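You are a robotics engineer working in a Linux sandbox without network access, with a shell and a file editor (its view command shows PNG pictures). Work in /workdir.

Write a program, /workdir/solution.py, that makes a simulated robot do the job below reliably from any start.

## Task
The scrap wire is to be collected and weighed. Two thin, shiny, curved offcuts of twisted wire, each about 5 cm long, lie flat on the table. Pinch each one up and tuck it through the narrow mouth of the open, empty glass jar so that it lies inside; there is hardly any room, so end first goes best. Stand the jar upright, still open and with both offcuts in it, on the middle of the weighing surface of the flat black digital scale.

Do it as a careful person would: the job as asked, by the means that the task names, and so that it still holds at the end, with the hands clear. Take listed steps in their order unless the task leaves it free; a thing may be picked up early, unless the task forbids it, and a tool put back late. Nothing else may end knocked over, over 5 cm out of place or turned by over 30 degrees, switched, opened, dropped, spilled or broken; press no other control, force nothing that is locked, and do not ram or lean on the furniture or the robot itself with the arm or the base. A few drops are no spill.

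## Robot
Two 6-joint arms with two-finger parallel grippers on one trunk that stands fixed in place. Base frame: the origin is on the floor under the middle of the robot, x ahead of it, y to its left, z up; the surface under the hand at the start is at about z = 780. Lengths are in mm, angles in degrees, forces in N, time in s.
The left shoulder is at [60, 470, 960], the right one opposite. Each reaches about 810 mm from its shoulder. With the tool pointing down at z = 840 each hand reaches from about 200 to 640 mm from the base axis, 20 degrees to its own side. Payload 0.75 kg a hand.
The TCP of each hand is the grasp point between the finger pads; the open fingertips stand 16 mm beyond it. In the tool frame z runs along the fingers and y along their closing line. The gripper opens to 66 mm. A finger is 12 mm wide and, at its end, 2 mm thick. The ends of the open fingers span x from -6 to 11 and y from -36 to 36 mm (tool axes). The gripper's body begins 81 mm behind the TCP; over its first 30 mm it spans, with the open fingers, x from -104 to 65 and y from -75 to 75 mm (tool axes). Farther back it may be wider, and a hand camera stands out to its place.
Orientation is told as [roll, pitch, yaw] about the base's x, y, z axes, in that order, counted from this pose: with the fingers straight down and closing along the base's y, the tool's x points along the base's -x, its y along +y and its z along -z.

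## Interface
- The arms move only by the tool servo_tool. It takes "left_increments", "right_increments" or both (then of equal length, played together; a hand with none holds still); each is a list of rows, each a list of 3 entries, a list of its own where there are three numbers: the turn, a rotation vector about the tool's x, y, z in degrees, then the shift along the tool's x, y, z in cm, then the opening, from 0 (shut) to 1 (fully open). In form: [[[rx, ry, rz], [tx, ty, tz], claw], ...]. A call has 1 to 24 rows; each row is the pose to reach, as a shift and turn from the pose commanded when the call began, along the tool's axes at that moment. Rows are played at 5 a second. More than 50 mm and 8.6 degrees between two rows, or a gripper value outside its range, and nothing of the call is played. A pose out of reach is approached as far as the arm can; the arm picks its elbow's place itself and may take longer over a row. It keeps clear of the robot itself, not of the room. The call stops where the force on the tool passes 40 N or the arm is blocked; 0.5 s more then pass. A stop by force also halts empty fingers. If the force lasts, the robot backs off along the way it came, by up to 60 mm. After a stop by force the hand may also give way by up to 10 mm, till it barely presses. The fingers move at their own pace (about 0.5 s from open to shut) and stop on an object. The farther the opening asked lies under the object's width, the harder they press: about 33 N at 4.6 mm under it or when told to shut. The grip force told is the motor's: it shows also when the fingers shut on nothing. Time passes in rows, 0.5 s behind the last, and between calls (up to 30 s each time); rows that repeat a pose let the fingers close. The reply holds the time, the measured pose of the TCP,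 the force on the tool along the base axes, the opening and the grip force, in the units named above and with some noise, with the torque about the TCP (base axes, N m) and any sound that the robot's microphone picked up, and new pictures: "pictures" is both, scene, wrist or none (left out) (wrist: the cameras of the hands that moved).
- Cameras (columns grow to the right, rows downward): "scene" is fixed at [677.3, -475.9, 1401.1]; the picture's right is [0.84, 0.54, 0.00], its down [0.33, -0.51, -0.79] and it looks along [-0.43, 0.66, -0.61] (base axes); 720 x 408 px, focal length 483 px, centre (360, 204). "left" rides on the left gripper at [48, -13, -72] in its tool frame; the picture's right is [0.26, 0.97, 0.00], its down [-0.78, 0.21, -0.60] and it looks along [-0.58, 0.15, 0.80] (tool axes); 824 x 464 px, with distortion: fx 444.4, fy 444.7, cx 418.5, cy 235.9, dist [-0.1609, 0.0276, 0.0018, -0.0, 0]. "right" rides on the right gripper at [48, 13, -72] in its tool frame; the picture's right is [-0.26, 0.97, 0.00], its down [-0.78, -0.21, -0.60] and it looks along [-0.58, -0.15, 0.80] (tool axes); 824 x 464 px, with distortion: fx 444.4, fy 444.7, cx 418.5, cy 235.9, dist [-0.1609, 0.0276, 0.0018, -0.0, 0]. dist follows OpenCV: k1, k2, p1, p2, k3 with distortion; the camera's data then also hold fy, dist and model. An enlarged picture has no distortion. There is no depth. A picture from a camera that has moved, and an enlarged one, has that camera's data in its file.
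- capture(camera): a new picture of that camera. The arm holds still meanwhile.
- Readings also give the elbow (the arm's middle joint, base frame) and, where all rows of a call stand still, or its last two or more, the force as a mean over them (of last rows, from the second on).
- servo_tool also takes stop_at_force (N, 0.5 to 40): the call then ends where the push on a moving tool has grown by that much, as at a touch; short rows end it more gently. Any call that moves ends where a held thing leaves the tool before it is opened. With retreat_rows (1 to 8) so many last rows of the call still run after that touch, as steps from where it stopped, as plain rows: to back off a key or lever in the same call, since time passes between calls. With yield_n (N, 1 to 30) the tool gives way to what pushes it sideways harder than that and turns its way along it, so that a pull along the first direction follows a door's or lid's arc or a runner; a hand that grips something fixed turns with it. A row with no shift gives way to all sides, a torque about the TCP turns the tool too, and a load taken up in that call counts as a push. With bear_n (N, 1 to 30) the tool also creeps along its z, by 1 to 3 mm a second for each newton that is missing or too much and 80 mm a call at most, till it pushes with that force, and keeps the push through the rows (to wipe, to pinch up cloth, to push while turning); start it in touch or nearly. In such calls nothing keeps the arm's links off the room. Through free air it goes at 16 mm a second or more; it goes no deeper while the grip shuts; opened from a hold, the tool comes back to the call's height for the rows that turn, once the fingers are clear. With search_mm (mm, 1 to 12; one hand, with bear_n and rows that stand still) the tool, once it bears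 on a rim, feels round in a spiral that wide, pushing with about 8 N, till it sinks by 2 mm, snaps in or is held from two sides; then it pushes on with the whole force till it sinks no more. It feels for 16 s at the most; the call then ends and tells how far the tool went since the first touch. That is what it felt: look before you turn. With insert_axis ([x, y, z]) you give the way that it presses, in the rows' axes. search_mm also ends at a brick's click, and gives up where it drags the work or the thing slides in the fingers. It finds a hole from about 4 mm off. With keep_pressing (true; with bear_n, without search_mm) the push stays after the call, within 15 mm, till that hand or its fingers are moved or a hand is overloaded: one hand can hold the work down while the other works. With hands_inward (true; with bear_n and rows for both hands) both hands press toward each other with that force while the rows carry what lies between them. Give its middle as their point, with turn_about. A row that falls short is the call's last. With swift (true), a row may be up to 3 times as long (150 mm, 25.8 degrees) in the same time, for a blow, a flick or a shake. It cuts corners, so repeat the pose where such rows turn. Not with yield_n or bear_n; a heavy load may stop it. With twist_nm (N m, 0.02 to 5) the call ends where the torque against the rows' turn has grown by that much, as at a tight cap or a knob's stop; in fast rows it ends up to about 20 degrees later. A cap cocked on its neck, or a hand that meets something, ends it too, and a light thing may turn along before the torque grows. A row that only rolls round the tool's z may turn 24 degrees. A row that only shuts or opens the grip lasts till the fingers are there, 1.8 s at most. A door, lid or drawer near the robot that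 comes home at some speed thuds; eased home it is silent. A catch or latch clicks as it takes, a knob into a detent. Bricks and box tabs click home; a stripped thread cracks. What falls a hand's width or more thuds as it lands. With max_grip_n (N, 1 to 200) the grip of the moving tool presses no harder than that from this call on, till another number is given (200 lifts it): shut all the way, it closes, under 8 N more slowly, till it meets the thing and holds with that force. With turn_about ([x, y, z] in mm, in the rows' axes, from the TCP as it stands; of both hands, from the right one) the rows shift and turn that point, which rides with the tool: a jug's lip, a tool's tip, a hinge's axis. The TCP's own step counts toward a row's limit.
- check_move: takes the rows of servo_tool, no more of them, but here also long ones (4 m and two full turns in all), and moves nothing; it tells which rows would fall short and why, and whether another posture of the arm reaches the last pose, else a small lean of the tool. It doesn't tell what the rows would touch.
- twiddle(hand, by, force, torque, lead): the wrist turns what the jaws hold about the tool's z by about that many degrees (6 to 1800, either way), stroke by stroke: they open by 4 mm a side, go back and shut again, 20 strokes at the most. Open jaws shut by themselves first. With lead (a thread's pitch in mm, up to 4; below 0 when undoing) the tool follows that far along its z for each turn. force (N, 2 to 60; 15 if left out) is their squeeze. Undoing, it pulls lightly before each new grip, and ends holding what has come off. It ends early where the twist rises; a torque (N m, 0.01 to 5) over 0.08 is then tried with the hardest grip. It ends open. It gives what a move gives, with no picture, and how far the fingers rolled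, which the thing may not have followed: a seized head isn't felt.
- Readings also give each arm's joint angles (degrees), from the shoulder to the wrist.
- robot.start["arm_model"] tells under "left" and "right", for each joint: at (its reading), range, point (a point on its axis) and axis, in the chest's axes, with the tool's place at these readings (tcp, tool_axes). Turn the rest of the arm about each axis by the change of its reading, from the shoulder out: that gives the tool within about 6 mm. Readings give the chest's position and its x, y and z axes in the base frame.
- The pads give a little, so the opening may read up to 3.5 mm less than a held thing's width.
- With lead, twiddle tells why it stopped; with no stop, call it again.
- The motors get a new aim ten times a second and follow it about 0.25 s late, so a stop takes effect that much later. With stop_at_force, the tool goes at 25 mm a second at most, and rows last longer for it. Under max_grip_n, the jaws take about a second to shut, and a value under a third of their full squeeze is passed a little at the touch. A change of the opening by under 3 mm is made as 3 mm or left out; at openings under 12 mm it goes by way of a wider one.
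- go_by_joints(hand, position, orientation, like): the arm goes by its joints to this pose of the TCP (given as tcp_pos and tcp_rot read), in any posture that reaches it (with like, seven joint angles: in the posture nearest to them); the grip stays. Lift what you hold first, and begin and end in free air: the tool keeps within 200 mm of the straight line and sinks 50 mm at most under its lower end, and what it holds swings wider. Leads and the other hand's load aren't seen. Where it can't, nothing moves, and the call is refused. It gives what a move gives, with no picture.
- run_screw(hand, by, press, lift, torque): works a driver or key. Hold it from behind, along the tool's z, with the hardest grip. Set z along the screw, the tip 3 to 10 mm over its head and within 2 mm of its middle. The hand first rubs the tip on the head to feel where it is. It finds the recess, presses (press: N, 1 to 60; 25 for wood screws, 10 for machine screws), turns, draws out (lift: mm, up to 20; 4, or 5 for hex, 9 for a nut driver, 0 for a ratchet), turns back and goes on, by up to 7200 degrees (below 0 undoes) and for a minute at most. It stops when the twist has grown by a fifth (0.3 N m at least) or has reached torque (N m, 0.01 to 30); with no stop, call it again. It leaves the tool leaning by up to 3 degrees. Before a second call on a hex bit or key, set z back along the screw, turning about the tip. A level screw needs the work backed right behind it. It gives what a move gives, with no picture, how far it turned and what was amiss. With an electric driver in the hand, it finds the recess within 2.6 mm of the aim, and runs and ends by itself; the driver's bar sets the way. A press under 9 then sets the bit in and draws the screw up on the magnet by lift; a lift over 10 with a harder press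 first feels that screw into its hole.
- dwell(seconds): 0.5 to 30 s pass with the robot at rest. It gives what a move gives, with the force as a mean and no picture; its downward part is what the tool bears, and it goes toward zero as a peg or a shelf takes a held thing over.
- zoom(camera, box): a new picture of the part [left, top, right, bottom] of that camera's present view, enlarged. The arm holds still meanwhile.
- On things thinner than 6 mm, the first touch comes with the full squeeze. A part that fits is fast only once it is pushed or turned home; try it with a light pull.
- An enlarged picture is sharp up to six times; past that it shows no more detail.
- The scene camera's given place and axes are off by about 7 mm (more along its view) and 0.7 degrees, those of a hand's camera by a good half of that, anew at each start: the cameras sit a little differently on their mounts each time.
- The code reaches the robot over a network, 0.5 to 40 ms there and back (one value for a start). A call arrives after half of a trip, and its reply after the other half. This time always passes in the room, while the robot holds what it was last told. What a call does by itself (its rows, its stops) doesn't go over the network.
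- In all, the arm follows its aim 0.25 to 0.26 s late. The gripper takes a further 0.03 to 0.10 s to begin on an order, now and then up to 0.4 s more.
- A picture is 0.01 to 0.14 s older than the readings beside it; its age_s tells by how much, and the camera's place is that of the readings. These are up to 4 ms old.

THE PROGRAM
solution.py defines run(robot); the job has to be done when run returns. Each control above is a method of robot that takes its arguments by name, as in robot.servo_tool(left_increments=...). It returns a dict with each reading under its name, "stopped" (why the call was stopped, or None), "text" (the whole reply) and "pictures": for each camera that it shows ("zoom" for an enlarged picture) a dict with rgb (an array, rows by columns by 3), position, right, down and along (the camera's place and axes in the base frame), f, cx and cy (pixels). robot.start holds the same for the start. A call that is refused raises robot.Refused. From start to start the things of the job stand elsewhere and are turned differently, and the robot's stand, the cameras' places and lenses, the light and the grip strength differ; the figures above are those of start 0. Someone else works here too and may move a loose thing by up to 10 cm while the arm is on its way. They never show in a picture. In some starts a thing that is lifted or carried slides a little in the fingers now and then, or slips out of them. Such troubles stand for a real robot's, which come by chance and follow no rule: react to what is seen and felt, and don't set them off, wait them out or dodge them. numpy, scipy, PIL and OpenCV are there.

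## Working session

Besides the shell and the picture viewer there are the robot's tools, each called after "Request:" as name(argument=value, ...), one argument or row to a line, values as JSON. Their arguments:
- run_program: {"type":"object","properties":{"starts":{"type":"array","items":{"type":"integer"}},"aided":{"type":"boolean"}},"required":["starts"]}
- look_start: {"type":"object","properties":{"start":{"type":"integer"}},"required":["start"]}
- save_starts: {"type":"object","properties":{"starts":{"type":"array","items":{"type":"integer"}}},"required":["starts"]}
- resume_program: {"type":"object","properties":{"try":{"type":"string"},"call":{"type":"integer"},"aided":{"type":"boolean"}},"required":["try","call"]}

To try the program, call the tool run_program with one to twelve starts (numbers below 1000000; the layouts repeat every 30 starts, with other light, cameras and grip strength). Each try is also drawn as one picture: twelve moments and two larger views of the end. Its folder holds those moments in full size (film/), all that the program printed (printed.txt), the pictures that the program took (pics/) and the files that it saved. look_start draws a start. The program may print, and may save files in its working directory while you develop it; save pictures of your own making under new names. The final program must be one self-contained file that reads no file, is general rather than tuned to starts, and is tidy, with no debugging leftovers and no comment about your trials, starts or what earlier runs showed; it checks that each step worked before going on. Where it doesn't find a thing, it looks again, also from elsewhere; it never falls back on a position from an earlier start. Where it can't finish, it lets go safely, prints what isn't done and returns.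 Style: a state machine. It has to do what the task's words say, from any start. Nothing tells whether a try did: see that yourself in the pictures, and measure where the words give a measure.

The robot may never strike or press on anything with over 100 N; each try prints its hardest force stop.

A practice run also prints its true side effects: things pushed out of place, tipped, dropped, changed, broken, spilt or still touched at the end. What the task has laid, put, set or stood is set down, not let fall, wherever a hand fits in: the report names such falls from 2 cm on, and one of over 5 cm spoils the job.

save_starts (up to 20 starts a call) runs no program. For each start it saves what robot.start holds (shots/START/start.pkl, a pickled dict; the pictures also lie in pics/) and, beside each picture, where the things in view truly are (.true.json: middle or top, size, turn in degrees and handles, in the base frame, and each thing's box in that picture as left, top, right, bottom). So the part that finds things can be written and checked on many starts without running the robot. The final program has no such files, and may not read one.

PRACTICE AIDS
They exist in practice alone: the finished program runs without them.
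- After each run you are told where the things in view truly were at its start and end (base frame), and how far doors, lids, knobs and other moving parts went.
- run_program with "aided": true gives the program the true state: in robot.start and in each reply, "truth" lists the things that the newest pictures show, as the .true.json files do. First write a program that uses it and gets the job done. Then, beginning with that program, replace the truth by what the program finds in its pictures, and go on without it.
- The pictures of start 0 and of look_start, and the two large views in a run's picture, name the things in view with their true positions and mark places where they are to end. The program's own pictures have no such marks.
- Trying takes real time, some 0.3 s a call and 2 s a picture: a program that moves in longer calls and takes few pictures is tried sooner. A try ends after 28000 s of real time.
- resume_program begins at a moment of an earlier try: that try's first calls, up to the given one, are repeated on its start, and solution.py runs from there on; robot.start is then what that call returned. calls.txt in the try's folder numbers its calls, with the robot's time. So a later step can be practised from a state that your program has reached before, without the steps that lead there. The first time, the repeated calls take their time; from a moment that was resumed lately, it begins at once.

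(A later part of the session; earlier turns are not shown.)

Request:
run_program(
  starts=[29,115,114,70,66,63,42,37],
)

```text
start 29: the program ran to its end; ended at 423 s after 226 calls; force stops 0; side effects: jar empty tipped; picture: runs/015_start29/film.png
truly, at the start (base frame, mm): twisted copper offcut middle [415.0, -150.0, 781.0], turned 36.0 degrees; empty bead jar middle [522.0, -59.0, 826.0], turned -88.0 degrees; twisted brass offcut middle [487.0, 46.0, 781.0], turned 141.0 degrees; bead scale pan top [438.0, 250.0, 798.0], turned -90.0 degrees; lid of the empty bead jar middle [320.0, -100.0, 787.0], turned -90.0 degrees; bead scale tare button middle [334.0, 195.0, 799.0], slid to -0.0 (shut 0.0, open 2.0); bead scale middle [420.0, 250.0, 789.0], turned -90.0 degrees; coiler crank middle [605.0, 312.0, 899.0], turned to 0.0 degrees (shut 0.0, open 360.0); tree pendant in its resin mould middle [605.0, -45.0, 786.0], turned -90.0 degrees
truly, at the end (base frame, mm): twisted copper offcut middle [496.0, 101.0, 785.0], turned 89.0 degrees; empty bead jar middle [497.0, 81.0, 810.0], turned 2.0 degrees; twisted brass offcut middle [502.0, 76.0, 787.0], turned -104.0 degrees; bead scale pan top [438.0, 250.0, 798.0], turned -90.0 degrees; coiler crank middle [605.0, 312.0, 899.0], turned to 0.0 degrees (shut 0.0, open 360.0); trailing bead plant middle [603.0, -397.0, 837.0], turned -90.0 degrees; flat copper tree middle [608.0, -511.0, 821.0], turned -90.0 degrees; bead scale middle [420.0, 250.0, 789.0], turned -90.0 degrees; little copper tree middle [611.0, -604.0, 820.0], turned -90.0 degrees; bead scale tare button middle [334.0, 195.0, 799.0], slid to -0.0 (shut 0.0, open 2.0); coiler reel middle [678.0, 400.0, 820.0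], turned to 0.0 degrees (shut 0.0, open 360.0); mixed chip tree middle [710.0, -417.0, 843.0], turned -90.0 degrees; small bead plant middle [592.0, -686.0, 815.0], turned -90.0 degrees; lime bead wisteria middle [712.0, -544.0, 850.0], turned -90.0 degrees; dusting brush middle [605.0, 680.0, 788.0], turned -90.0 degrees; turquoise sapling set in fresh resin middle [688.0, 568.0, 830.0], turned -90.0 degrees
truly, parts that move: bead scale tare button slides from 0 (shut) to 2 (open) mm: -0 at the start, -0 to -0 on the way, -0 at the end; coiler crank turns from 0 (shut) to 360 (open) degrees: 0 at the start, 0 to 0 on the way, 0 at the end; coiler reel turns from 0 (shut) to 360 (open) degrees: 0 at the start, 0 to 0 on the way, 0 at the end; turntable switch slides from 0 (shut) to 16 (open) mm: 0 at the start, 0 to 0 on the way, 0 at the end
Trouble in CARRY: stopped in row 5 (right hand): the held thing left the tool; the command
SAB [469. 153. 804.] 0 0.0
Trouble in CARRY: out of reach
Trouble in CARRY: out of reach
Trouble in CARRY: out of reach
Trouble in CARRY: out of reach
Trouble in CARRY: out of reach
Trouble in CARRY: out of reach
Trouble in CARRY: out of reach
Trouble in CARRY: out of reach
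Trouble in CARRY: out of reach
Trouble in CARRY: out of reach
Trouble in CARRY: out of reach
Trouble in CARRY: out of reach
Trouble in CARRY: out of reach
Trouble in CARRY: out of reach
Trouble in CARRY: out of reach
Trouble in CARRY: out of reach
Trouble in CARRY: out of reach
Trouble in CARRY: out of reach
Trouble in CARRY: out of reach
Trouble in CARRY: out of reach
Trouble in CARRY: out of reach
Trouble in CARRY: out of reach
Not done: the jar was not seen standing on the middle of the scale.
cali surv coun choo appr pinc lift aim tuck coun choo gras carr reco surv coun choo gras carr coun choo appr pinc lift aim tuck coun choo gras surv choo gras carr reco carr reco carr reco carr reco carr reco carr reco carr reco carr reco carr reco carr reco carr reco carr reco carr reco carr reco carr reco carr reco carr reco carr reco carr reco carr reco carr reco carr reco give with

start 115: the program crashed; ended at 154 s after 87 calls; force stops 0; side effects: none; picture: runs/015_start115/film.png
truly, at the start (base frame, mm): twisted copper offcut middle [508.0, -110.0, 781.0], turned -88.0 degrees; empty bead jar middle [443.0, 17.0, 826.0], turned 131.0 degrees; twisted brass offcut middle [440.0, -178.0, 781.0], turned -111.0 degrees; bead scale pan top [438.0, 200.0, 798.0], turned -90.0 degrees; lid of the empty bead jar middle [320.0, -150.0, 787.0], turned -90.0 degrees; bead scale tare button middle [334.0, 145.0, 799.0], slid to -0.0 (shut 0.0, open 2.0); bead scale middle [420.0, 200.0, 789.0], turned -90.0 degrees; tree pendant in its resin mould middle [605.0, -95.0, 786.0], turned -90.0 degrees; coiler crank middle [605.0, 262.0, 899.0], turned to 0.0 degrees (shut 0.0, open 360.0); lacy copper tree middle [651.0, -339.0, 846.0], turned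 -90.0 degrees; pliers middle [671.0, -18.0, 788.0], turned 0.0 degrees
truly, at the end (base frame, mm): twisted copper offcut middle [449.0, 15.0, 788.0], turned 69.0 degrees; empty bead jar middle [443.0, 17.0, 826.0], turned 131.0 degrees; twisted brass offcut middle [446.0, 10.0, 785.0], turned 48.0 degrees; bead scale pan top [438.0, 200.0, 798.0], turned -90.0 degrees; bead scale tare button middle [334.0, 145.0, 799.0], slid to -0.0 (shut 0.0, open 2.0); bead scale middle [420.0, 200.0, 789.0], turned -90.0 degrees; tree pendant in its resin mould middle [605.0, -95.0, 786.0], turned -90.0 degrees; lid of the empty bead jar middle [320.0, -150.0, 787.0], turned -90.0 degrees; pliers middle [671.0, -18.0, 788.0], turned 0.0 degrees; coiler crank middle [605.0, 262.0, 899.0], turned to 0.0 degrees (shut 0.0, open 360.0); bead dish middle [700.0, 150.0, 806.0], turned -90.0 degrees; half-twisted copper tree middle [710.0, -105.0, 845.0], turned -90.0 degrees; trailing bead plant middle [603.0, -447.0, 837.0], turned -90.0 degrees; flat copper tree middle [608.0, -561.0, 821.0], turned -90.0 degrees; coiler reel middle [678.0, 350.0, 820.0], turned to 0.0 degrees (shut 0.0, open 360.0); mixed chip tree middle [710.0, -467.0, 843.0], turned -90.0 degrees
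truly, parts that move: bead scale tare button slides from 0 (shut) to 2 (open) mm: -0 at the start, -0 to -0 on the way, -0 at the end; coiler crank turns from 0 (shut) to 360 (open) degrees: 0 at the start, 0 to 0 on the way, 0 at the end; coiler reel turns from 0 (shut) to 360 (open) degrees: 0 at the start, 0 to 0 on the way, 0 at the end; turntable switch slides from 0 (shut) to 16 (open) mm: 0 at the start, 0 to 0 on the way, 0 at the end
SAB [498.  86. 811.] 214 90
cali surv coun choo appr pinc lift aim tuck coun choo appr pinc lift aim tuck coun choo gras
Traceback (most recent call last):
  File "solution.py", line 1538, in run
    try:job.run()
        ~~~~~~~^^
  File "solution.py", line 1129, in run
    state = getattr(self, state.name.lower())()
  File "solution.py", line 1556, in _sab
    r=self.grasp_jar()
  File "solution.py", line 1520, in g
    r=f(self)
  File "solution.py", line 1413, in grasp_jar
    arm, bench, axes = self.move.arm, self.bench, self.move.first
                       ^^^^^^^^^^^^^
AttributeError: 'NoneType' object has no attribute 'arm'

start 114: the program crashed; ended at 160 s after 90 calls; force stops 0; side effects: none; picture: runs/015_start114/film.png
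truly, at the start (base frame, mm): twisted copper offcut middle [525.0, -26.0, 781.0], turned 27.0 degrees; empty bead jar middle [504.0, 84.0, 826.0], turned 70.0 degrees; twisted brass offcut middle [284.0, 45.0, 781.0], turned -15.0 degrees; bead scale pan top [438.0, 300.0, 798.0], turned -90.0 degrees; lid of the empty bead jar middle [320.0, -50.0, 787.0], turned -90.0 degrees; bead scale tare button middle [334.0, 245.0, 799.0], slid to -0.0 (shut 0.0, open 2.0); bead scale middle [420.0, 300.0, 789.0], turned -90.0 degrees; coiler crank middle [605.0, 362.0, 899.0], turned to 0.0 degrees (shut 0.0, open 360.0); tree pendant in its resin mould middle [605.0, 5.0, 786.0], turned -90.0 degrees
truly, at the end (base frame, mm): twisted copper offcut middle [514.0, 73.0, 785.0], turned -146.0 degrees; empty bead jar middle [504.0, 84.0, 826.0], turned 70.0 degrees; twisted brass offcut middle [504.0, 91.0, 785.0], turned 3.0 degrees; bead scale pan top [438.0, 300.0, 798.0], turned -90.0 degrees; tree pendant in its resin mould middle [605.0, 5.0, 786.0], turned -90.0 degrees; pliers middle [671.0, 82.0, 788.0], turned 0.0 degrees; bead scale tare button middle [334.0, 245.0, 799.0], slid to -0.0 (shut 0.0, open 2.0); bead scale middle [420.0, 300.0, 789.0], turned -90.0 degrees; lid of the empty bead jar middle [320.0, -50.0, 787.0], turned -90.0 degrees; half-twisted copper tree middle [710.0, -5.0, 845.0], turned -90.0 degrees; bead dish middle [700.0, 250.0, 806.0], turned -90.0 degrees; coiler crank middle [605.0, 362.0, 899.0], turned to 0.0 degrees (shut 0.0, open 360.0); amethyst chip middle [802.0, 9.0, 787.0], turned -90.0 degrees; carnelian chip middle [806.0, -12.0, 787.0], turned -90.0 degrees; flat copper tree middle [608.0, -461.0, 821.0], turned -90.0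 degrees; aventurine chip middle [829.0, 9.0, 787.0], turned -90.0 degrees
truly, parts that move: bead scale tare button slides from 0 (shut) to 2 (open) mm: -0 at the start, -0 to -0 on the way, -0 at the end; coiler crank turns from 0 (shut) to 360 (open) degrees: 0 at the start, 0 to 0 on the way, 0 at the end; coiler reel turns from 0 (shut) to 360 (open) degrees: 0 at the start, 0 to 0 on the way, 0 at the end
SAB [415.  11. 811.] 12 90
cali surv coun choo appr pinc lift aim tuck coun choo appr pinc lift aim tuck coun choo gras
Traceback (most recent call last):
  File "solution.py", line 1538, in run
    try:job.run()
        ~~~~~~~^^
  File "solution.py", line 1129, in run
    state = getattr(self, state.name.lower())()
  File "solution.py", line 1556, in _sab
    r=self.grasp_jar()
  File "solution.py", line 1520, in g
    r=f(self)
  File "solution.py", line 1413, in grasp_jar
    arm, bench, axes = self.move.arm, self.bench, self.move.first
                       ^^^^^^^^^^^^^
AttributeError: 'NoneType' object has no attribute 'arm'

start 70: the program crashed; ended at 164 s after 92 calls; force stops 0; side effects: none; picture: runs/015_start70/film.png
truly, at the start (base frame, mm): twisted copper offcut middle [401.0, -121.0, 781.0], turned 1.0 degrees; empty bead jar middle [404.0, 90.0, 826.0], turned -19.0 degrees; twisted brass offcut middle [319.0, 93.0, 781.0], turned -52.0 degrees; bead scale pan top [438.0, 300.0, 798.0], turned -90.0 degrees; lid of the empty bead jar middle [320.0, -50.0, 787.0], turned -90.0 degrees; bead scale tare button middle [334.0, 245.0, 799.0], slid to -0.0 (shut 0.0, open 2.0); bead scale middle [420.0, 300.0, 789.0], turned -90.0 degrees; coiler crank middle [605.0, 362.0, 899.0], turned to 0.0 degrees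 (shut 0.0, open 360.0); tree pendant in its resin mould middle [605.0, 5.0, 786.0], turned -90.0 degrees
truly, at the end (base frame, mm): twisted copper offcut middle [367.0, -1.0, 787.0], turned 72.0 degrees; empty bead jar middle [372.0, -4.0, 826.0], turned -30.0 degrees; twisted brass offcut middle [373.0, 3.0, 785.0], turned 175.0 degrees; bead scale pan top [438.0, 300.0, 798.0], turned -90.0 degrees; lid of the empty bead jar middle [320.0, -50.0, 787.0], turned -90.0 degrees; tree pendant in its resin mould middle [605.0, 5.0, 786.0], turned -90.0 degrees; bead scale tare button middle [334.0, 245.0, 799.0], slid to -0.0 (shut 0.0, open 2.0); coiler crank middle [605.0, 362.0, 899.0], turned to 0.0 degrees (shut 0.0, open 360.0); pliers middle [671.0, 82.0, 788.0], turned 0.0 degrees; bead scale middle [420.0, 300.0, 789.0], turned -90.0 degrees; half-twisted copper tree middle [710.0, -5.0, 845.0], turned -90.0 degrees; coiler reel middle [678.0, 450.0, 820.0], turned to 0.0 degrees (shut 0.0, open 360.0); bead dish middle [700.0, 250.0, 806.0], turned -90.0 degrees; olive pebble tree middle [738.0, -266.0, 850.0], turned -90.0 degrees
truly, parts that move: bead scale tare button slides from 0 (shut) to 2 (open) mm: -0 at the start, -0 to -0 on the way, -0 at the end; coiler crank turns from 0 (shut) to 360 (open) degrees: 0 at the start, 0 to 0 on the way, 0 at the end; coiler reel turns from 0 (shut) to 360 (open) degrees: 0 at the start, 0 to 0 on the way, 0 at the end
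SAB [484. -32. 811.] 165 90
cali surv coun choo appr pinc lift aim tuck coun choo appr pinc lift aim tuck coun choo gras
Traceback (most recent call last):
  File "solution.py", line 1538, in run
    try:job.run()
        ~~~~~~~^^
  File "solution.py", line 1129, in run
    state = getattr(self, state.name.lower())()
  File "solution.py", line 1556, in _sab
    r=self.grasp_jar()
  File "solution.py", line 1520, in g
    r=f(self)
  File "solution.py", line 1413, in grasp_jar
    arm, bench, axes = self.move.arm, self.bench, self.move.first
                       ^^^^^^^^^^^^^
AttributeError: 'NoneType' object has no attribute 'arm'

start 66: the program crashed; ended at 313 s after 176 calls; force stops 0; side effects: none; picture: runs/015_start66/film.png
truly, at the start (base frame, mm): twisted copper offcut middle [435.0, -139.0, 781.0], turned 169.0 degrees; empty bead jar middle [371.0, 101.0, 826.0], turned 100.0 degrees; twisted brass offcut middle [290.0, 57.0, 781.0], turned -1.0 degrees; bead scale pan top [438.0, 300.0, 798.0], turned -90.0 degrees; lid of the empty bead jar middle [320.0, -50.0, 787.0], turned -90.0 degrees; bead scale tare button middle [334.0, 245.0, 799.0], slid to -0.0 (shut 0.0, open 2.0); bead scale middle [420.0, 300.0, 789.0], turned -90.0 degrees; coiler crank middle [605.0, 362.0, 899.0], turned to 0.0 degrees (shut 0.0, open 360.0); tree pendant in its resin mould middle [605.0, 5.0, 786.0], turned -90.0 degrees
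truly, at the end (base frame, mm): twisted copper offcut middle [365.0, 97.0, 785.0], turned 133.0 degrees; empty bead jar middle [371.0, 101.0, 826.0], turned 100.0 degrees; twisted brass offcut middle [369.0, 101.0, 787.0], turned 33.0 degrees; bead scale pan top [438.0, 300.0, 798.0], turned -90.0 degrees; lid of the empty bead jar middle [320.0, -50.0, 787.0], turned -90.0 degrees; bead scale tare button middle [334.0, 245.0, 799.0], slid to -0.0 (shut 0.0, open 2.0); bead scale middle [420.0, 300.0, 789.0], turned -90.0 degrees; tree pendant in its resin mould middle [605.0, 5.0, 786.0], turned -90.0 degrees; coiler crank middle [605.0, 362.0, 899.0], turned to 0.0 degrees (shut 0.0, open 360.0); pliers middle [671.0, 82.0, 788.0], turned 0.0 degrees; half-twisted copper tree middle [710.0, -5.0, 845.0], turned -90.0 degrees; bead dish middle [700.0, 250.0, 806.0], turned -90.0 degrees; coiler reel middle [678.0, 450.0, 820.0], turned to 0.0 degrees (shut 0.0, open 360.0)
truly, parts that move: bead scale tare button slides from 0 (shut) to 2 (open) mm: -0 at the start, -0 to -0 on the way, -0 at the end; coiler crank turns from 0 (shut) to 360 (open) degrees: 0 at the start, 0 to 0 on the way, 0 at the end; coiler reel turns from 0 (shut) to 360 (open) degrees: 0 at the start, 0 to 0 on the way, 0 at the end; turntable switch slides from 0 (shut) to 16 (open) mm: 0 at the start, 0 to 0 on the way, 0 at the end
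Trouble in TUCK: stopped in row 5 (right hand): the held thing left the tool; the commande
SAB [358.  42. 811.] 23 90
cali surv coun choo appr coun surv coun choo appr pinc lift aim tuck coun choo appr pinc lift aim tuck reco surv coun choo gras
Traceback (most recent call last):
  File "solution.py", line 1538, in run
    try:job.run()
        ~~~~~~~^^
  File "solution.py", line 1129, in run
    state = getattr(self, state.name.lower())()
  File "solution.py", line 1556, in _sab
    r=self.grasp_jar()
  File "solution.py", line 1520, in g
    r=f(self)
  File "solution.py", line 1413, in grasp_jar
    arm, bench, axes = self.move.arm, self.bench, self.move.first
                       ^^^^^^^^^^^^^
AttributeError: 'NoneType' object has no attribute 'arm'

start 63: the program ran to its end; ended at 991 s after 495 calls; force stops 2, the hardest at 40 N; side effects: jar empty tipped; plant cascade was pushed out of place; picture: runs/015_start63/film.png
truly, at the start (base frame, mm): twisted copper offcut middle [545.0, 67.0, 781.0], turned -111.0 degrees; empty bead jar middle [399.0, 50.0, 826.0], turned -137.0 degrees; twisted brass offcut middle [483.0, 15.0, 781.0], turned -73.0 degrees; bead scale pan top [488.0, 250.0, 798.0], turned -90.0 degrees; bead scale tare button middle [384.0, 195.0, 799.0], slid to -0.0 (shut 0.0, open 2.0); lid of the empty bead jar middle [370.0, -100.0, 787.0], turned -90.0 degrees; bead scale middle [470.0, 250.0, 789.0], turned -90.0 degrees; coiler crank middle [655.0, 312.0, 899.0], turned to 0.0 degrees (shut 0.0, open 360.0)
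truly, at the end (base frame, mm): twisted copper offcut middle [555.0, 97.0, 786.0], turned -90.0 degrees; empty bead jar middle [549.0, 89.0, 810.0], turned 179.0 degrees; twisted brass offcut middle [549.0, 109.0, 786.0], turned 75.0 degrees; bead scale pan top [488.0, 250.0, 798.0], turned -90.0 degrees; coiler crank middle [655.0, 312.0, 899.0], turned to 0.0 degrees (shut 0.0, open 360.0); trailing bead plant middle [632.0, -400.0, 837.0], turned 162.0 degrees; bead scale middle [470.0, 250.0, 789.0], turned -90.0 degrees; bead scale tare button middle [384.0, 195.0, 799.0], slid to -0.0 (shut 0.0, open 2.0); flat copper tree middle [658.0, -511.0, 821.0], turned -90.0 degrees; little copper tree middle [661.0, -603.0, 820.0], turned -90.0 degrees; small bead plant middle [642.0, -685.0, 815.0], turned -90.0 degrees
truly, parts that move: bead scale tare button slides from 0 (shut) to 2 (open) mm: -0 at the start, -0 to -0 on the way, -0 at the end; coiler crank turns from 0 (shut) to 360 (open) degrees: 0 at the start, 0 to 0 on the way, 0 at the end; coiler reel turns from 0 (shut) to 360 (open) degrees: 0 at the start, 0 to 0 on the way, 0 at the end; turntable switch slides from 0 (shut) to 16 (open) mm: 0 at the start, 0 to 0 on the way, 0 at the end
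SAB [496. 151. 804.] 0 0.0
Trouble in GRASP_JAR: stopped in row 6 (right hand): the force on the tool passed its limi
Trouble in RECOVER: stopped in row 2 (right hand): the force on the tool passed its limit 
Not done: the jar was not seen standing on the middle of the scale.
cali surv coun choo appr pinc lift aim tuck coun choo appr pinc lift aim tuck coun choo gras surv surv choo gras choo gras choo gras choo gras choo gras choo gras choo gras choo gras choo gras surv choo gras choo gras choo gras choo gras reco surv choo gras choo gras choo gras choo gras choo gras reco surv surv choo gras choo gras choo gras choo gras choo gras reco reco surv surv choo gras surv ch

start 42: the program ran to its end; ended at 1166 s after 601 calls; force stops 0; side effects: jar empty tipped; picture: runs/015_start42/film.png
truly, at the start (base frame, mm): twisted copper offcut middle [466.0, -164.0, 781.0], turned -137.0 degrees; empty bead jar middle [413.0, 91.0, 826.0], turned -169.0 degrees; twisted brass offcut middle [500.0, -59.0, 781.0], turned -100.0 degrees; bead scale pan top [438.0, 250.0, 798.0], turned -90.0 degrees; lid of the empty bead jar middle [320.0, -100.0, 787.0], turned -90.0 degrees; bead scale tare button middle [334.0, 195.0, 799.0], slid to -0.0 (shut 0.0, open 2.0); bead scale middle [420.0, 250.0, 789.0], turned -90.0 degrees; coiler crank middle [605.0, 312.0, 899.0], turned to 0.0 degrees (shut 0.0, open 360.0); tree pendant in its resin mould middle [605.0, -45.0, 786.0], turned -90.0 degrees; lacy copper tree middle [651.0, -289.0, 846.0], turned -90.0 degrees; trailing bead plant middle [603.0, -397.0, 837.0], turned -90.0 degrees
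truly, at the end (base frame, mm): twisted copper offcut middle [434.0, 89.0, 785.0], turned -79.0 degrees; empty bead jar middle [435.0, 86.0, 810.0], turned -175.0 degrees; twisted brass offcut middle [434.0, 104.0, 785.0], turned 101.0 degrees; bead scale pan top [438.0, 250.0, 798.0], turned -90.0 degrees; coiler crank middle [605.0, 312.0, 899.0], turned to 0.0 degrees (shut 0.0, open 360.0); trailing bead plant middle [623.0, -405.0, 837.0], turned -82.0 degrees; flat copper tree middle [608.0, -511.0, 821.0], turned -90.0 degrees; bead scale middle [420.0, 250.0, 789.0], turned -90.0 degrees; little copper tree middle [611.0, -603.0, 820.0], turned -90.0 degrees; bead scale tare button middle [334.0, 195.0, 799.0], slid to -0.0 (shut 0.0, open 2.0); mixed chip tree middle [710.0, -417.0, 843.0], turned -90.0 degrees; coiler reel middle [678.0, 400.0, 820.0], turned to 0.0 degrees (shut 0.0, open 360.0); small bead plant middle [592.0, -685.0, 815.0], turned -90.0 degrees; lime bead wisteria middle [712.0, -544.0, 850.0], turned -90.0 degrees; lacy copper tree middle [651.0, -289.0, 846.0], turned -90.0 degrees; turquoise sapling set in fresh resin middle [688.0, 569.0, 830.0], turned -90.0 degrees
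truly, parts that move: bead scale tare button slides from 0 (shut) to 2 (open) mm: -0 at the start, -0 to -0 on the way, -0 at the end; coiler crank turns from 0 (shut) to 360 (open) degrees: 0 at the start, 0 to 0 on the way, 0 at the end; coiler reel turns from 0 (shut) to 360 (open) degrees: 0 at the start, 0 to 0 on the way, 0 at the end; turntable switch slides from 0 (shut) to 16 (open) mm: 0 at the start, 0 to 0 on the way, 0 at the end; turntable plate turns from 0 (shut) to 360 (open) degrees: 0 at the start, 0 to 0 on the way, 0 at the end; curing cabinet door turns from 0 (shut) to 100 (open) degrees: 0 at the start, 0 to 0 on the way, 0 at the end
SAB [461. 162. 804.] 0 0.0
Not done: the jar was not seen standing on the middle of the scale.
cali surv coun choo appr coun surv coun choo appr pinc lift aim tuck coun choo appr pinc lift aim lay_ surv coun choo appr pinc lift aim tuck coun choo gras surv choo gras surv surv surv surv surv choo gras choo gras surv surv choo gras surv surv surv choo gras give with

start 37: the program crashed; ended at 146 s after 85 calls; force stops 0; side effects: none; picture: runs/015_start37/film.png
truly, at the start (base frame, mm): twisted copper offcut middle [330.0, -12.0, 781.0], turned 58.0 degrees; empty bead jar middle [406.0, 14.0, 826.0], turned 165.0 degrees; twisted brass offcut middle [496.0, -43.0, 781.0], turned -93.0 degrees; bead scale pan top [438.0, 250.0, 798.0], turned -90.0 degrees; bead scale tare button middle [334.0, 195.0, 799.0], slid to -0.0 (shut 0.0, open 2.0); lid of the empty bead jar middle [320.0, -100.0, 787.0], turned -90.0 degrees; bead scale middle [420.0, 250.0, 789.0], turned -90.0 degrees; coiler crank middle [605.0, 312.0, 899.0], turned to 0.0 degrees (shut 0.0, open 360.0);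 tree pendant in its resin mould middle [605.0, -45.0, 786.0], turned -90.0 degrees
truly, at the end (base frame, mm): twisted copper offcut middle [397.0, 17.0, 785.0], turned -130.0 degrees; empty bead jar middle [406.0, 14.0, 826.0], turned 165.0 degrees; twisted brass offcut middle [407.0, 14.0, 787.0], turned -42.0 degrees; bead scale pan top [438.0, 250.0, 798.0], turned -90.0 degrees; lid of the empty bead jar middle [320.0, -100.0, 787.0], turned -90.0 degrees; bead scale tare button middle [334.0, 195.0, 799.0], slid to -0.0 (shut 0.0, open 2.0); bead scale middle [420.0, 250.0, 789.0], turned -90.0 degrees; tree pendant in its resin mould middle [605.0, -45.0, 786.0], turned -90.0 degrees; pliers middle [671.0, 32.0, 788.0], turned 0.0 degrees; coiler crank middle [605.0, 312.0, 899.0], turned to 0.0 degrees (shut 0.0, open 360.0); half-twisted copper tree middle [710.0, -55.0, 845.0], turned -90.0 degrees; bead dish middle [700.0, 200.0, 806.0], turned -90.0 degrees; coiler reel middle [678.0, 400.0, 820.0], turned to 0.0 degrees (shut 0.0, open 360.0); lacy copper tree middle [651.0, -289.0, 846.0], turned -90.0 degrees
truly, parts that move: bead scale tare button slides from 0 (shut) to 2 (open) mm: -0 at the start, -0 to -0 on the way, -0 at the end; coiler crank turns from 0 (shut) to 360 (open) degrees: 0 at the start, 0 to 0 on the way, 0 at the end; coiler reel turns from 0 (shut) to 360 (open) degrees: 0 at the start, 0 to 0 on the way, 0 at the end; turntable switch slides from 0 (shut) to 16 (open) mm: 0 at the start, 0 to 0 on the way, 0 at the end
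SAB [416.  -6. 811.] 85 90
cali surv coun choo appr pinc lift aim tuck coun choo appr pinc lift aim tuck coun choo gras
Traceback (most recent call last):
  File "solution.py", line 1538, in run
    try:job.run()
        ~~~~~~~^^
  File "solution.py", line 1129, in run
    state = getattr(self, state.name.lower())()
  File "solution.py", line 1556, in _sab
    r=self.grasp_jar()
  File "solution.py", line 1520, in g
    r=f(self)
  File "solution.py", line 1413, in grasp_jar
    arm, bench, axes = self.move.arm, self.bench, self.move.first
                       ^^^^^^^^^^^^^
AttributeError: 'NoneType' object has no attribute 'arm'
```

```bash
cd /workdir && ls && wc -l src/*.py dev/*.py && cat build.sh && cat lg.sh
```

```text
__pycache__
build.sh
dev
lay.py
lg.sh
mont.py
pics
runs
shots
solution.py
src
start0
v.png
v1.png
    54 src/a_head.py
    64 src/b_geo.py
   178 src/c_arm.py
   188 src/d_view.py
   287 src/e_find.py
   299 src/f_plan.py
   402 src/g_job.py
    55 dev/arm1.py
    64 dev/ba.py
    37 dev/base0.py
    17 dev/col.py
    18 dev/creep.py
    28 dev/e1.py
    15 dev/e2.py
    18 dev/e3.py
    28 dev/e4.py
    63 dev/e5.py
    42 dev/ew.py
    14 dev/ew2.py
    22 dev/ew3.py
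    93 dev/fit2.py
    24 dev/fitk.py
    12 dev/held.py
    39 dev/hook.py
    22 dev/kin0.py
    30 dev/logging_.py
     4 dev/mksw.py
    27 dev/mkw.py
    12 dev/moved.py
    36 dev/off.py
    19 dev/sab.py
    18 dev/sfm.py
     4 dev/show.py
    14 dev/sv.py
     9 dev/t1.py
    16 dev/t10.py
    26 dev/t11.py
    25 dev/t12.py
    12 dev/t13.py
     7 dev/t14.py
    16 dev/t15.py
    16 dev/t16.py
     8 dev/t17.py
    22 dev/t18.py
    27 dev/t2.py
    10 dev/t3.py
    14 dev/t4.py
    16 dev/t5.py
    11 dev/t6.py
    19 dev/t7.py
    14 dev/t8.py
    10 dev/t9.py
    16 dev/truthcam.py
    29 dev/x_pinch.py
  2570 total
#!/bin/bash
cd /workdir
if [ "$1" = final ]; then cat src/*.py > solution.py; else cat src/*.py dev/logging_.py dev/hook.py > solution.py; fi
python -m py_compile solution.py && rm -rf __pycache__
#!/bin/bash
# lg.sh run [full]
f=/workdir/runs/$1/log.txt
if [ -n "$2" ]; then sed -n '/== survey/,$p' $f | cut -c1-200; else sed -n '/== survey/,$p' $f | grep -v '^    [lr] ' | grep -v '  bench' | cut -c1-200; fi
```

```bash
cd /workdir && cat src/a_head.py src/b_geo.py src/c_arm.py
```

```text
"""Tuck two wire offcuts into the glass jar and stand the jar on the scale.

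The arms first learn their own joint and camera errors from the grain of the
table.  A state machine then does the job, looking afresh before every grasp
and release, and checking each step before it goes on.  Lengths are in mm and
angles in degrees; places are in the base frame.
"""
import copy
import functools
import itertools
from collections import Counter
from contextlib import suppress
from dataclasses import dataclass, replace
from enum import Enum, auto

import cv2
import numpy as np
from scipy.spatial.transform import Rotation

TABLE = 780.0
TABLE_HUE = np.array([1.88, 1.0, 0.70])  # the wood's red, green and blue in balanced light
UP = np.array([0.0, 0.0, 1.0])
TOOL_DOWN = np.diag([-1.0, 1.0, -1.0])
FULL_GAP = 66.0
TIP = np.array([3.5, 0.0, 16.0])        # middle of the fingertips, tool frame

# Corners of one finger in the tool frame, with y counted outward from its pad.
FINGER = np.array([[x, y, z] for z, xs, ys in ((16, (-2, 9), (0, 2)), (-34, (-22, 22), (3, 25)),
                                              (-50, (-29, 31), (4, 27)), (-74, (-22, 22), (6, 27)))
                   for x in xs for y in ys], float)

# The rail, the camera and the motor side of the gripper's body: x, y and z ranges.
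BODY_BOXES = [((-26, 26), (-75, 75), (-74, -112)), ((30, 68), (-34, 34), (-70, -112)),
              ((-42, -30), (-32, 32), (-84, -130)), ((-112, -50), (-32, 32), (-94, -130))]
STAND_X, STAND_Z = 205.0, 840.0         # front edge and top of the robot's own stand
TRAVEL_Z = TABLE + 155                  # the TCP passes over the jar at this height
LOOK_GAP, PINCH_GAP, RELEASE_GAP = 34.0, 18.0, 12.0
LOOK_RISE = 14.0                        # the last look at an offcut is from this far over the pinch
RIM_MARGIN = 5.0                        # kept between the fingers and the jar's rim

WIRE_HALF, WIRE_BOW = 22.0, 14.0        # half chord and bow of an offcut
WIRE_Z = TABLE + 1.5
JAR_RADIUS, JAR_HEIGHT = 31.0, 93.0
MOUTH_RADIUS = 22.0
RING_RADIUS, RING_HEIGHT = 24.25, 78.0  # the gold ring at the foot of the jar's neck
LID_RADIUS, LID_HEIGHT = 26.0, 15.0
SCALE_HALF, SCALE_CORNER, SCALE_HEIGHT = np.array([110.0, 85.0]), 20.0, 18.0
DISPLAY_HALF, DISPLAY_AT = np.array([12.0, 30.0]), -86.0
PAN_AT = 18.0                           # middle of the surface that the display leaves free

# The least scores at which a thing counts as seen.
JAR_SURE, FALLEN_SURE, SCALE_SURE = 0.26, 0.12, 0.30
WIRE_SURE, WIRE_MAYBE, INSIDE_SURE = 0.28, 0.12, 0.45


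# ---------------------------------------------------------------- geometry

def turn(axis, angle):
    """Rotation matrices about the x (0), y (1) or z (2) axis."""
    angle = np.radians(np.asarray(angle, float))
    i, j = (axis + 1) % 3, (axis + 2) % 3
    m = np.zeros(angle.shape + (3, 3))
    m[..., axis, axis] = 1
    m[..., i, i] = m[..., j, j] = np.cos(angle)
    m[..., j, i] = np.sin(angle)
    m[..., i, j] = -np.sin(angle)
    return m


def rotation(vector):
    return Rotation.from_rotvec(vector, degrees=True).as_matrix()


def rotation_vector(matrix):
    return Rotation.from_matrix(matrix).as_rotvec(degrees=True)


def inverse(matrix):
    return np.swapaxes(matrix, -1, -2)


def apply(matrix, vector):
    return np.einsum("...ij,...j->...i", matrix, vector)


def tool_axes(heading, lean, roll=0.0):
    """Fingers that lean from straight down towards a heading, then rolled."""
    return turn(2, heading) @ turn(1, -np.asarray(lean)) @ TOOL_DOWN @ turn(2, roll)


def wrap(angle):
    return (np.asarray(angle) + 180.0) % 360.0 - 180.0


def bearing(vector):
    return np.degrees(np.arctan2(vector[..., 1], vector[..., 0]))


def unit(heading):
    return turn(2, heading)[..., 0]


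def length(vector):
    return np.linalg.norm(vector, axis=-1)


def at_height(point, z):
    return np.array([point[0], point[1], z], float)


def placed(points, place, axes):
    """Tool points in the base frame, for one pose or many."""
    return np.asarray(place)[..., None, :] + points @ inverse(axes)


def choices(*ranges):
    """All combinations of some values, one flat array for each range."""
    return [part.ravel() for part in np.meshgrid(*(np.array(r, float) for r in ranges))]

# -------------------------------------------------------------------- arms

class Blocked(Exception):
    """A move was stopped, or its goal can't be reached."""


class Arm:
    """One arm, steered in joint space with its friction and errors made up for."""

    JOINTS = [0, 1, 3, 4, 5, 6]
    PARK = np.array([0.0, -10.0, 95.0, 0.0, 90.0, 0.0])
    # Expected size of the errors: joint zeros, camera shift and turn, base shift and tilt.
    ERROR_SPREAD = np.r_[2, 2, 2, 5, 3, 4, [4] * 3, [0.4] * 3, [6] * 3, [0.4] * 2]

    def __init__(self, robot, side):
        self.robot, self.side = robot, side
        self._read_model(robot.start)
        self.error = np.zeros(len(self.ERROR_SPREAD))
        # How far the command has to lead each joint, going up and going down.
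        self.lead = {1: np.array([0.2, 0.0, 0.2, 0.25, 0.25, 0.25]),
                     -1: np.array([-0.2, -2.3, -0.9, -0.25, -0.25, -0.25])}
        self.opening = FULL_GAP
        self.colour_gain = np.ones(3, np.float32)
        self._read(robot.start)
        self.command = self.q.copy()
        self.lens = View(self, robot.start["pictures"][side])

    def _read_model(self, start):
        model = start["arm_model"][self.side]
        points = np.array(model["point"])[self.JOINTS]
        axes = np.array(model["axis"])[self.JOINTS]
        self.limits = np.array(model["range"])[self.JOINTS]
        self.shoulder = points[1] + start["chest position"]
        spin = np.sign(axes[0, 2])
        self.signs = np.array([spin, 1, 1, spin, 1, spin])
        at = np.array(model["at"])[self.JOINTS] * self.signs
        self.upper = (turn(2, at[0]) @ turn(1, at[1])).T @ (points[2] - points[1]) * [1, 0, 1]
        self.forearm = length(points[4] - points[2])
        self.hand = length(model["tcp"] - points[4])

    def _read(self, reply):
        """Take the readings; the pose tells the joints finer than they are read."""
        told = np.array(reply[self.side + "_joint angles"])[self.JOINTS]
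        roll, pitch, yaw = reply[self.side + "_tcp_rot"]
        axes = turn(2, yaw) @ turn(1, pitch) @ turn(0, roll) @ TOOL_DOWN
        finer = self.read_joints(np.array(reply[self.side + "_tcp_pos"]), axes)
        self.q = finer if np.abs(finer - told).max() < 0.5 else told
        self.gap = reply[self.side + "_finger_gap"]

    # Kinematics.  "Read" poses are the motors' idea; the others are corrected.

    def read_pose(self, q):
        a = np.moveaxis(np.asarray(q) * self.signs, -1, 0)
        upper = turn(2, a[0]) @ turn(1, a[1])
        fore = upper @ turn(1, a[2])
        axes = fore @ turn(2, a[3]) @ turn(1, a[4]) @ turn(2, a[5])
        return (self.shoulder + upper @ self.upper + self.forearm * fore[..., 2]
                + self.hand * axes[..., 2]), axes

    def read_joints(self, place, axes):
        """Joints for a read pose, elbow up and wrist bent down; NaN out of reach."""
        wrist = place - self.hand * axes[..., 2] - self.shoulder
        span, upper = length(wrist), length(self.upper)
        crook = np.degrees(np.arctan2(self.upper[0], self.upper[2]))
        with np.errstate(invalid="ignore"):
            rise = np.degrees(np.arccos((span**2 + upper**2 - self.forearm**2) / (2 * span * upper)))
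            bend = np.degrees(np.arccos((span**2 - upper**2 - self.forearm**2) / (2 * self.forearm * upper)))
        yaw = bearing(wrist)
        lift = np.degrees(np.arccos(wrist[..., 2] / span)) - rise - crook
        rest = inverse(turn(2, yaw) @ turn(1, lift + bend + crook)) @ axes
        return np.stack([yaw, lift, bend + crook, bearing(rest[..., :, 2]),
                         np.degrees(np.arccos(np.clip(rest[..., 2, 2], -1, 1))),
                         bearing(rest[..., 2, :] * [-1, 1, 1])], -1) * self.signs

    def pose(self, q=None, error=None):
        """True place and axes of the TCP."""
        error = self.error if error is None else error
        place, axes = self.read_pose((self.q if q is None else q) + error[:6])
        tilt = rotation(np.r_[error[15:17], 0])
        return (place - self.shoulder) @ tilt.T + self.shoulder + error[12:15], tilt @ axes

    def joints(self, place, axes):
        """Joint readings at which the TCP truly has this pose."""
        tilt = rotation(np.r_[self.error[15:17], 0])
        place = (place - self.shoulder - self.error[12:15]) @ tilt + self.shoulder
        return self.read_joints(place, tilt.T @ axes) - self.error[:6]

    def room(self, q):
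        """Degrees left to the nearest limit, stretched elbow or straight wrist."""
        low = np.maximum(self.limits[:, 0] + 3, [-120, -60, 30, -100, 12, -180])
        high = np.minimum(self.limits[:, 1] - 3, [120, 90, 150, 100, 180, 180])
        return np.nan_to_num(np.minimum(q - low, high - q).min(-1), nan=-99.0)

    def heading_to(self, point):
        return bearing(point - self.shoulder)

    def room_at(self, place, axes):
        return self.room(self.joints(place, axes))

    def raised(self, place, axes, z=TRAVEL_Z):
        """The TCP's place straight up at height z, drawn in where the arm is too short."""
        place = place + np.maximum(z - place[..., 2:], 0) * UP
        wrist = place - self.hand * axes[..., 2] - self.shoulder
        reach = np.sqrt((length(self.upper) + self.forearm - 24)**2 - wrist[..., 2]**2)
        return place - np.maximum(length(wrist[..., :2]) - reach, 0)[..., None] * unit(bearing(wrist))

    # Motion.

    def sync(self):
        """Tell the pose outright, so that the command is known again."""
        place, axes = self.read_pose(self.q)
        angles = Rotation.from_matrix(axes @ TOOL_DOWN).as_euler("xyz", degrees=True)
        self.command = self.q.copy()
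        self._read(self.robot.go_by_joints(hand=self.side, position=place.tolist(),
                                           orientation=angles.tolist(),
                                           like=np.insert(self.q, 2, 0.0).tolist()))

    def _play(self, commands, **options):
        for first in range(0, len(commands), 24):
            part = np.array(commands[first:first + 24])
            origin, frame = self.read_pose(self.command)
            places, axes = self.read_pose(part)
            rows = [[spin.tolist(), shift.tolist(), self.opening / FULL_GAP] for spin, shift
                    in zip(rotation_vector(frame.T @ axes), (places - origin) @ frame / 10)]
            reply = self.robot.servo_tool(**{self.side + "_increments": rows}, **options)
            self._read(reply)
            self.command = part[-1]
            if reply["stopped"] or "out of reach" in reply["text"]:
                self.command = self.q.copy()
                raise Blocked(reply["stopped"] or "out of reach")

    def _fill(self, start, end, step):
        """Commands from start to end, at most step mm and 8 degrees apart."""
        places, axes = self.read_pose(np.linspace(start, end, 41))
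        spins = length(rotation_vector(inverse(axes[:-1]) @ axes[1:]))
        rows = 40 * max(length(np.diff(places, axis=0)).max() / step, spins.max() / 8)
        return list(np.linspace(start, end, int(rows) + 2)[1:])

    def follow(self, path, step=35.0, learn=True):
        """Go through joint postures, each joint's command leading it by its friction."""
        path = np.clip(path, self.limits[:, 0] + 1, self.limits[:, 1] - 1)
        commands, command, before = [], self.command, self.q
        far = np.abs(path[-1] - self.q) > 1.5
        for q in path:
            way = np.where(np.abs(q - before) > 0.1, np.sign(q - before), 0)
            aim = np.where(way == 0, command, q + np.where(way > 0, self.lead[1], self.lead[-1]))
            commands += self._fill(command, aim, step)
            command, before = aim, np.where(way == 0, before, q)
        self._play(commands + commands[-1:])
        if learn:
            for sense, lead in self.lead.items():
                lead += np.where((way == sense) & far, np.clip(0.6 * (path[-1] - self.q), -0.3, 0.3), 0)

    def slide(self, place, axes=None, step=15.0, within=None, learn=True):
        """Go in a straight line to a true pose of the TCP."""
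        here, now = self.pose()
        spin = rotation_vector(now.T @ (now if axes is None else axes))
        share = np.linspace(0, 1, int(length(place - here) / step) + 2)[1:, None]
        path = self.joints(here + share * (place - here), now @ rotation(share * spin))
        if self.room(path).min() < -6:
            raise Blocked("out of reach")
        self.follow(path, 45.0, learn)
        for _ in range(3):
            if within and length((self.pose()[0] - place)[:2]) > within:
                self.follow([path[-1]])

    def grip(self, opening, press=0.0):
        """Move the fingers, the joints keeping only a share of their present push."""
        ease = self.q + (self.lead[1] + self.lead[-1]) / 2
        hold = ease + press * (self.command - ease)
        self._play(self._fill(self.command, hold, 30))
        self.opening = opening
        self._play([hold] * 4)

    def look(self):
        return View(self, self.robot.capture(camera=self.side)["pictures"][self.side])
```

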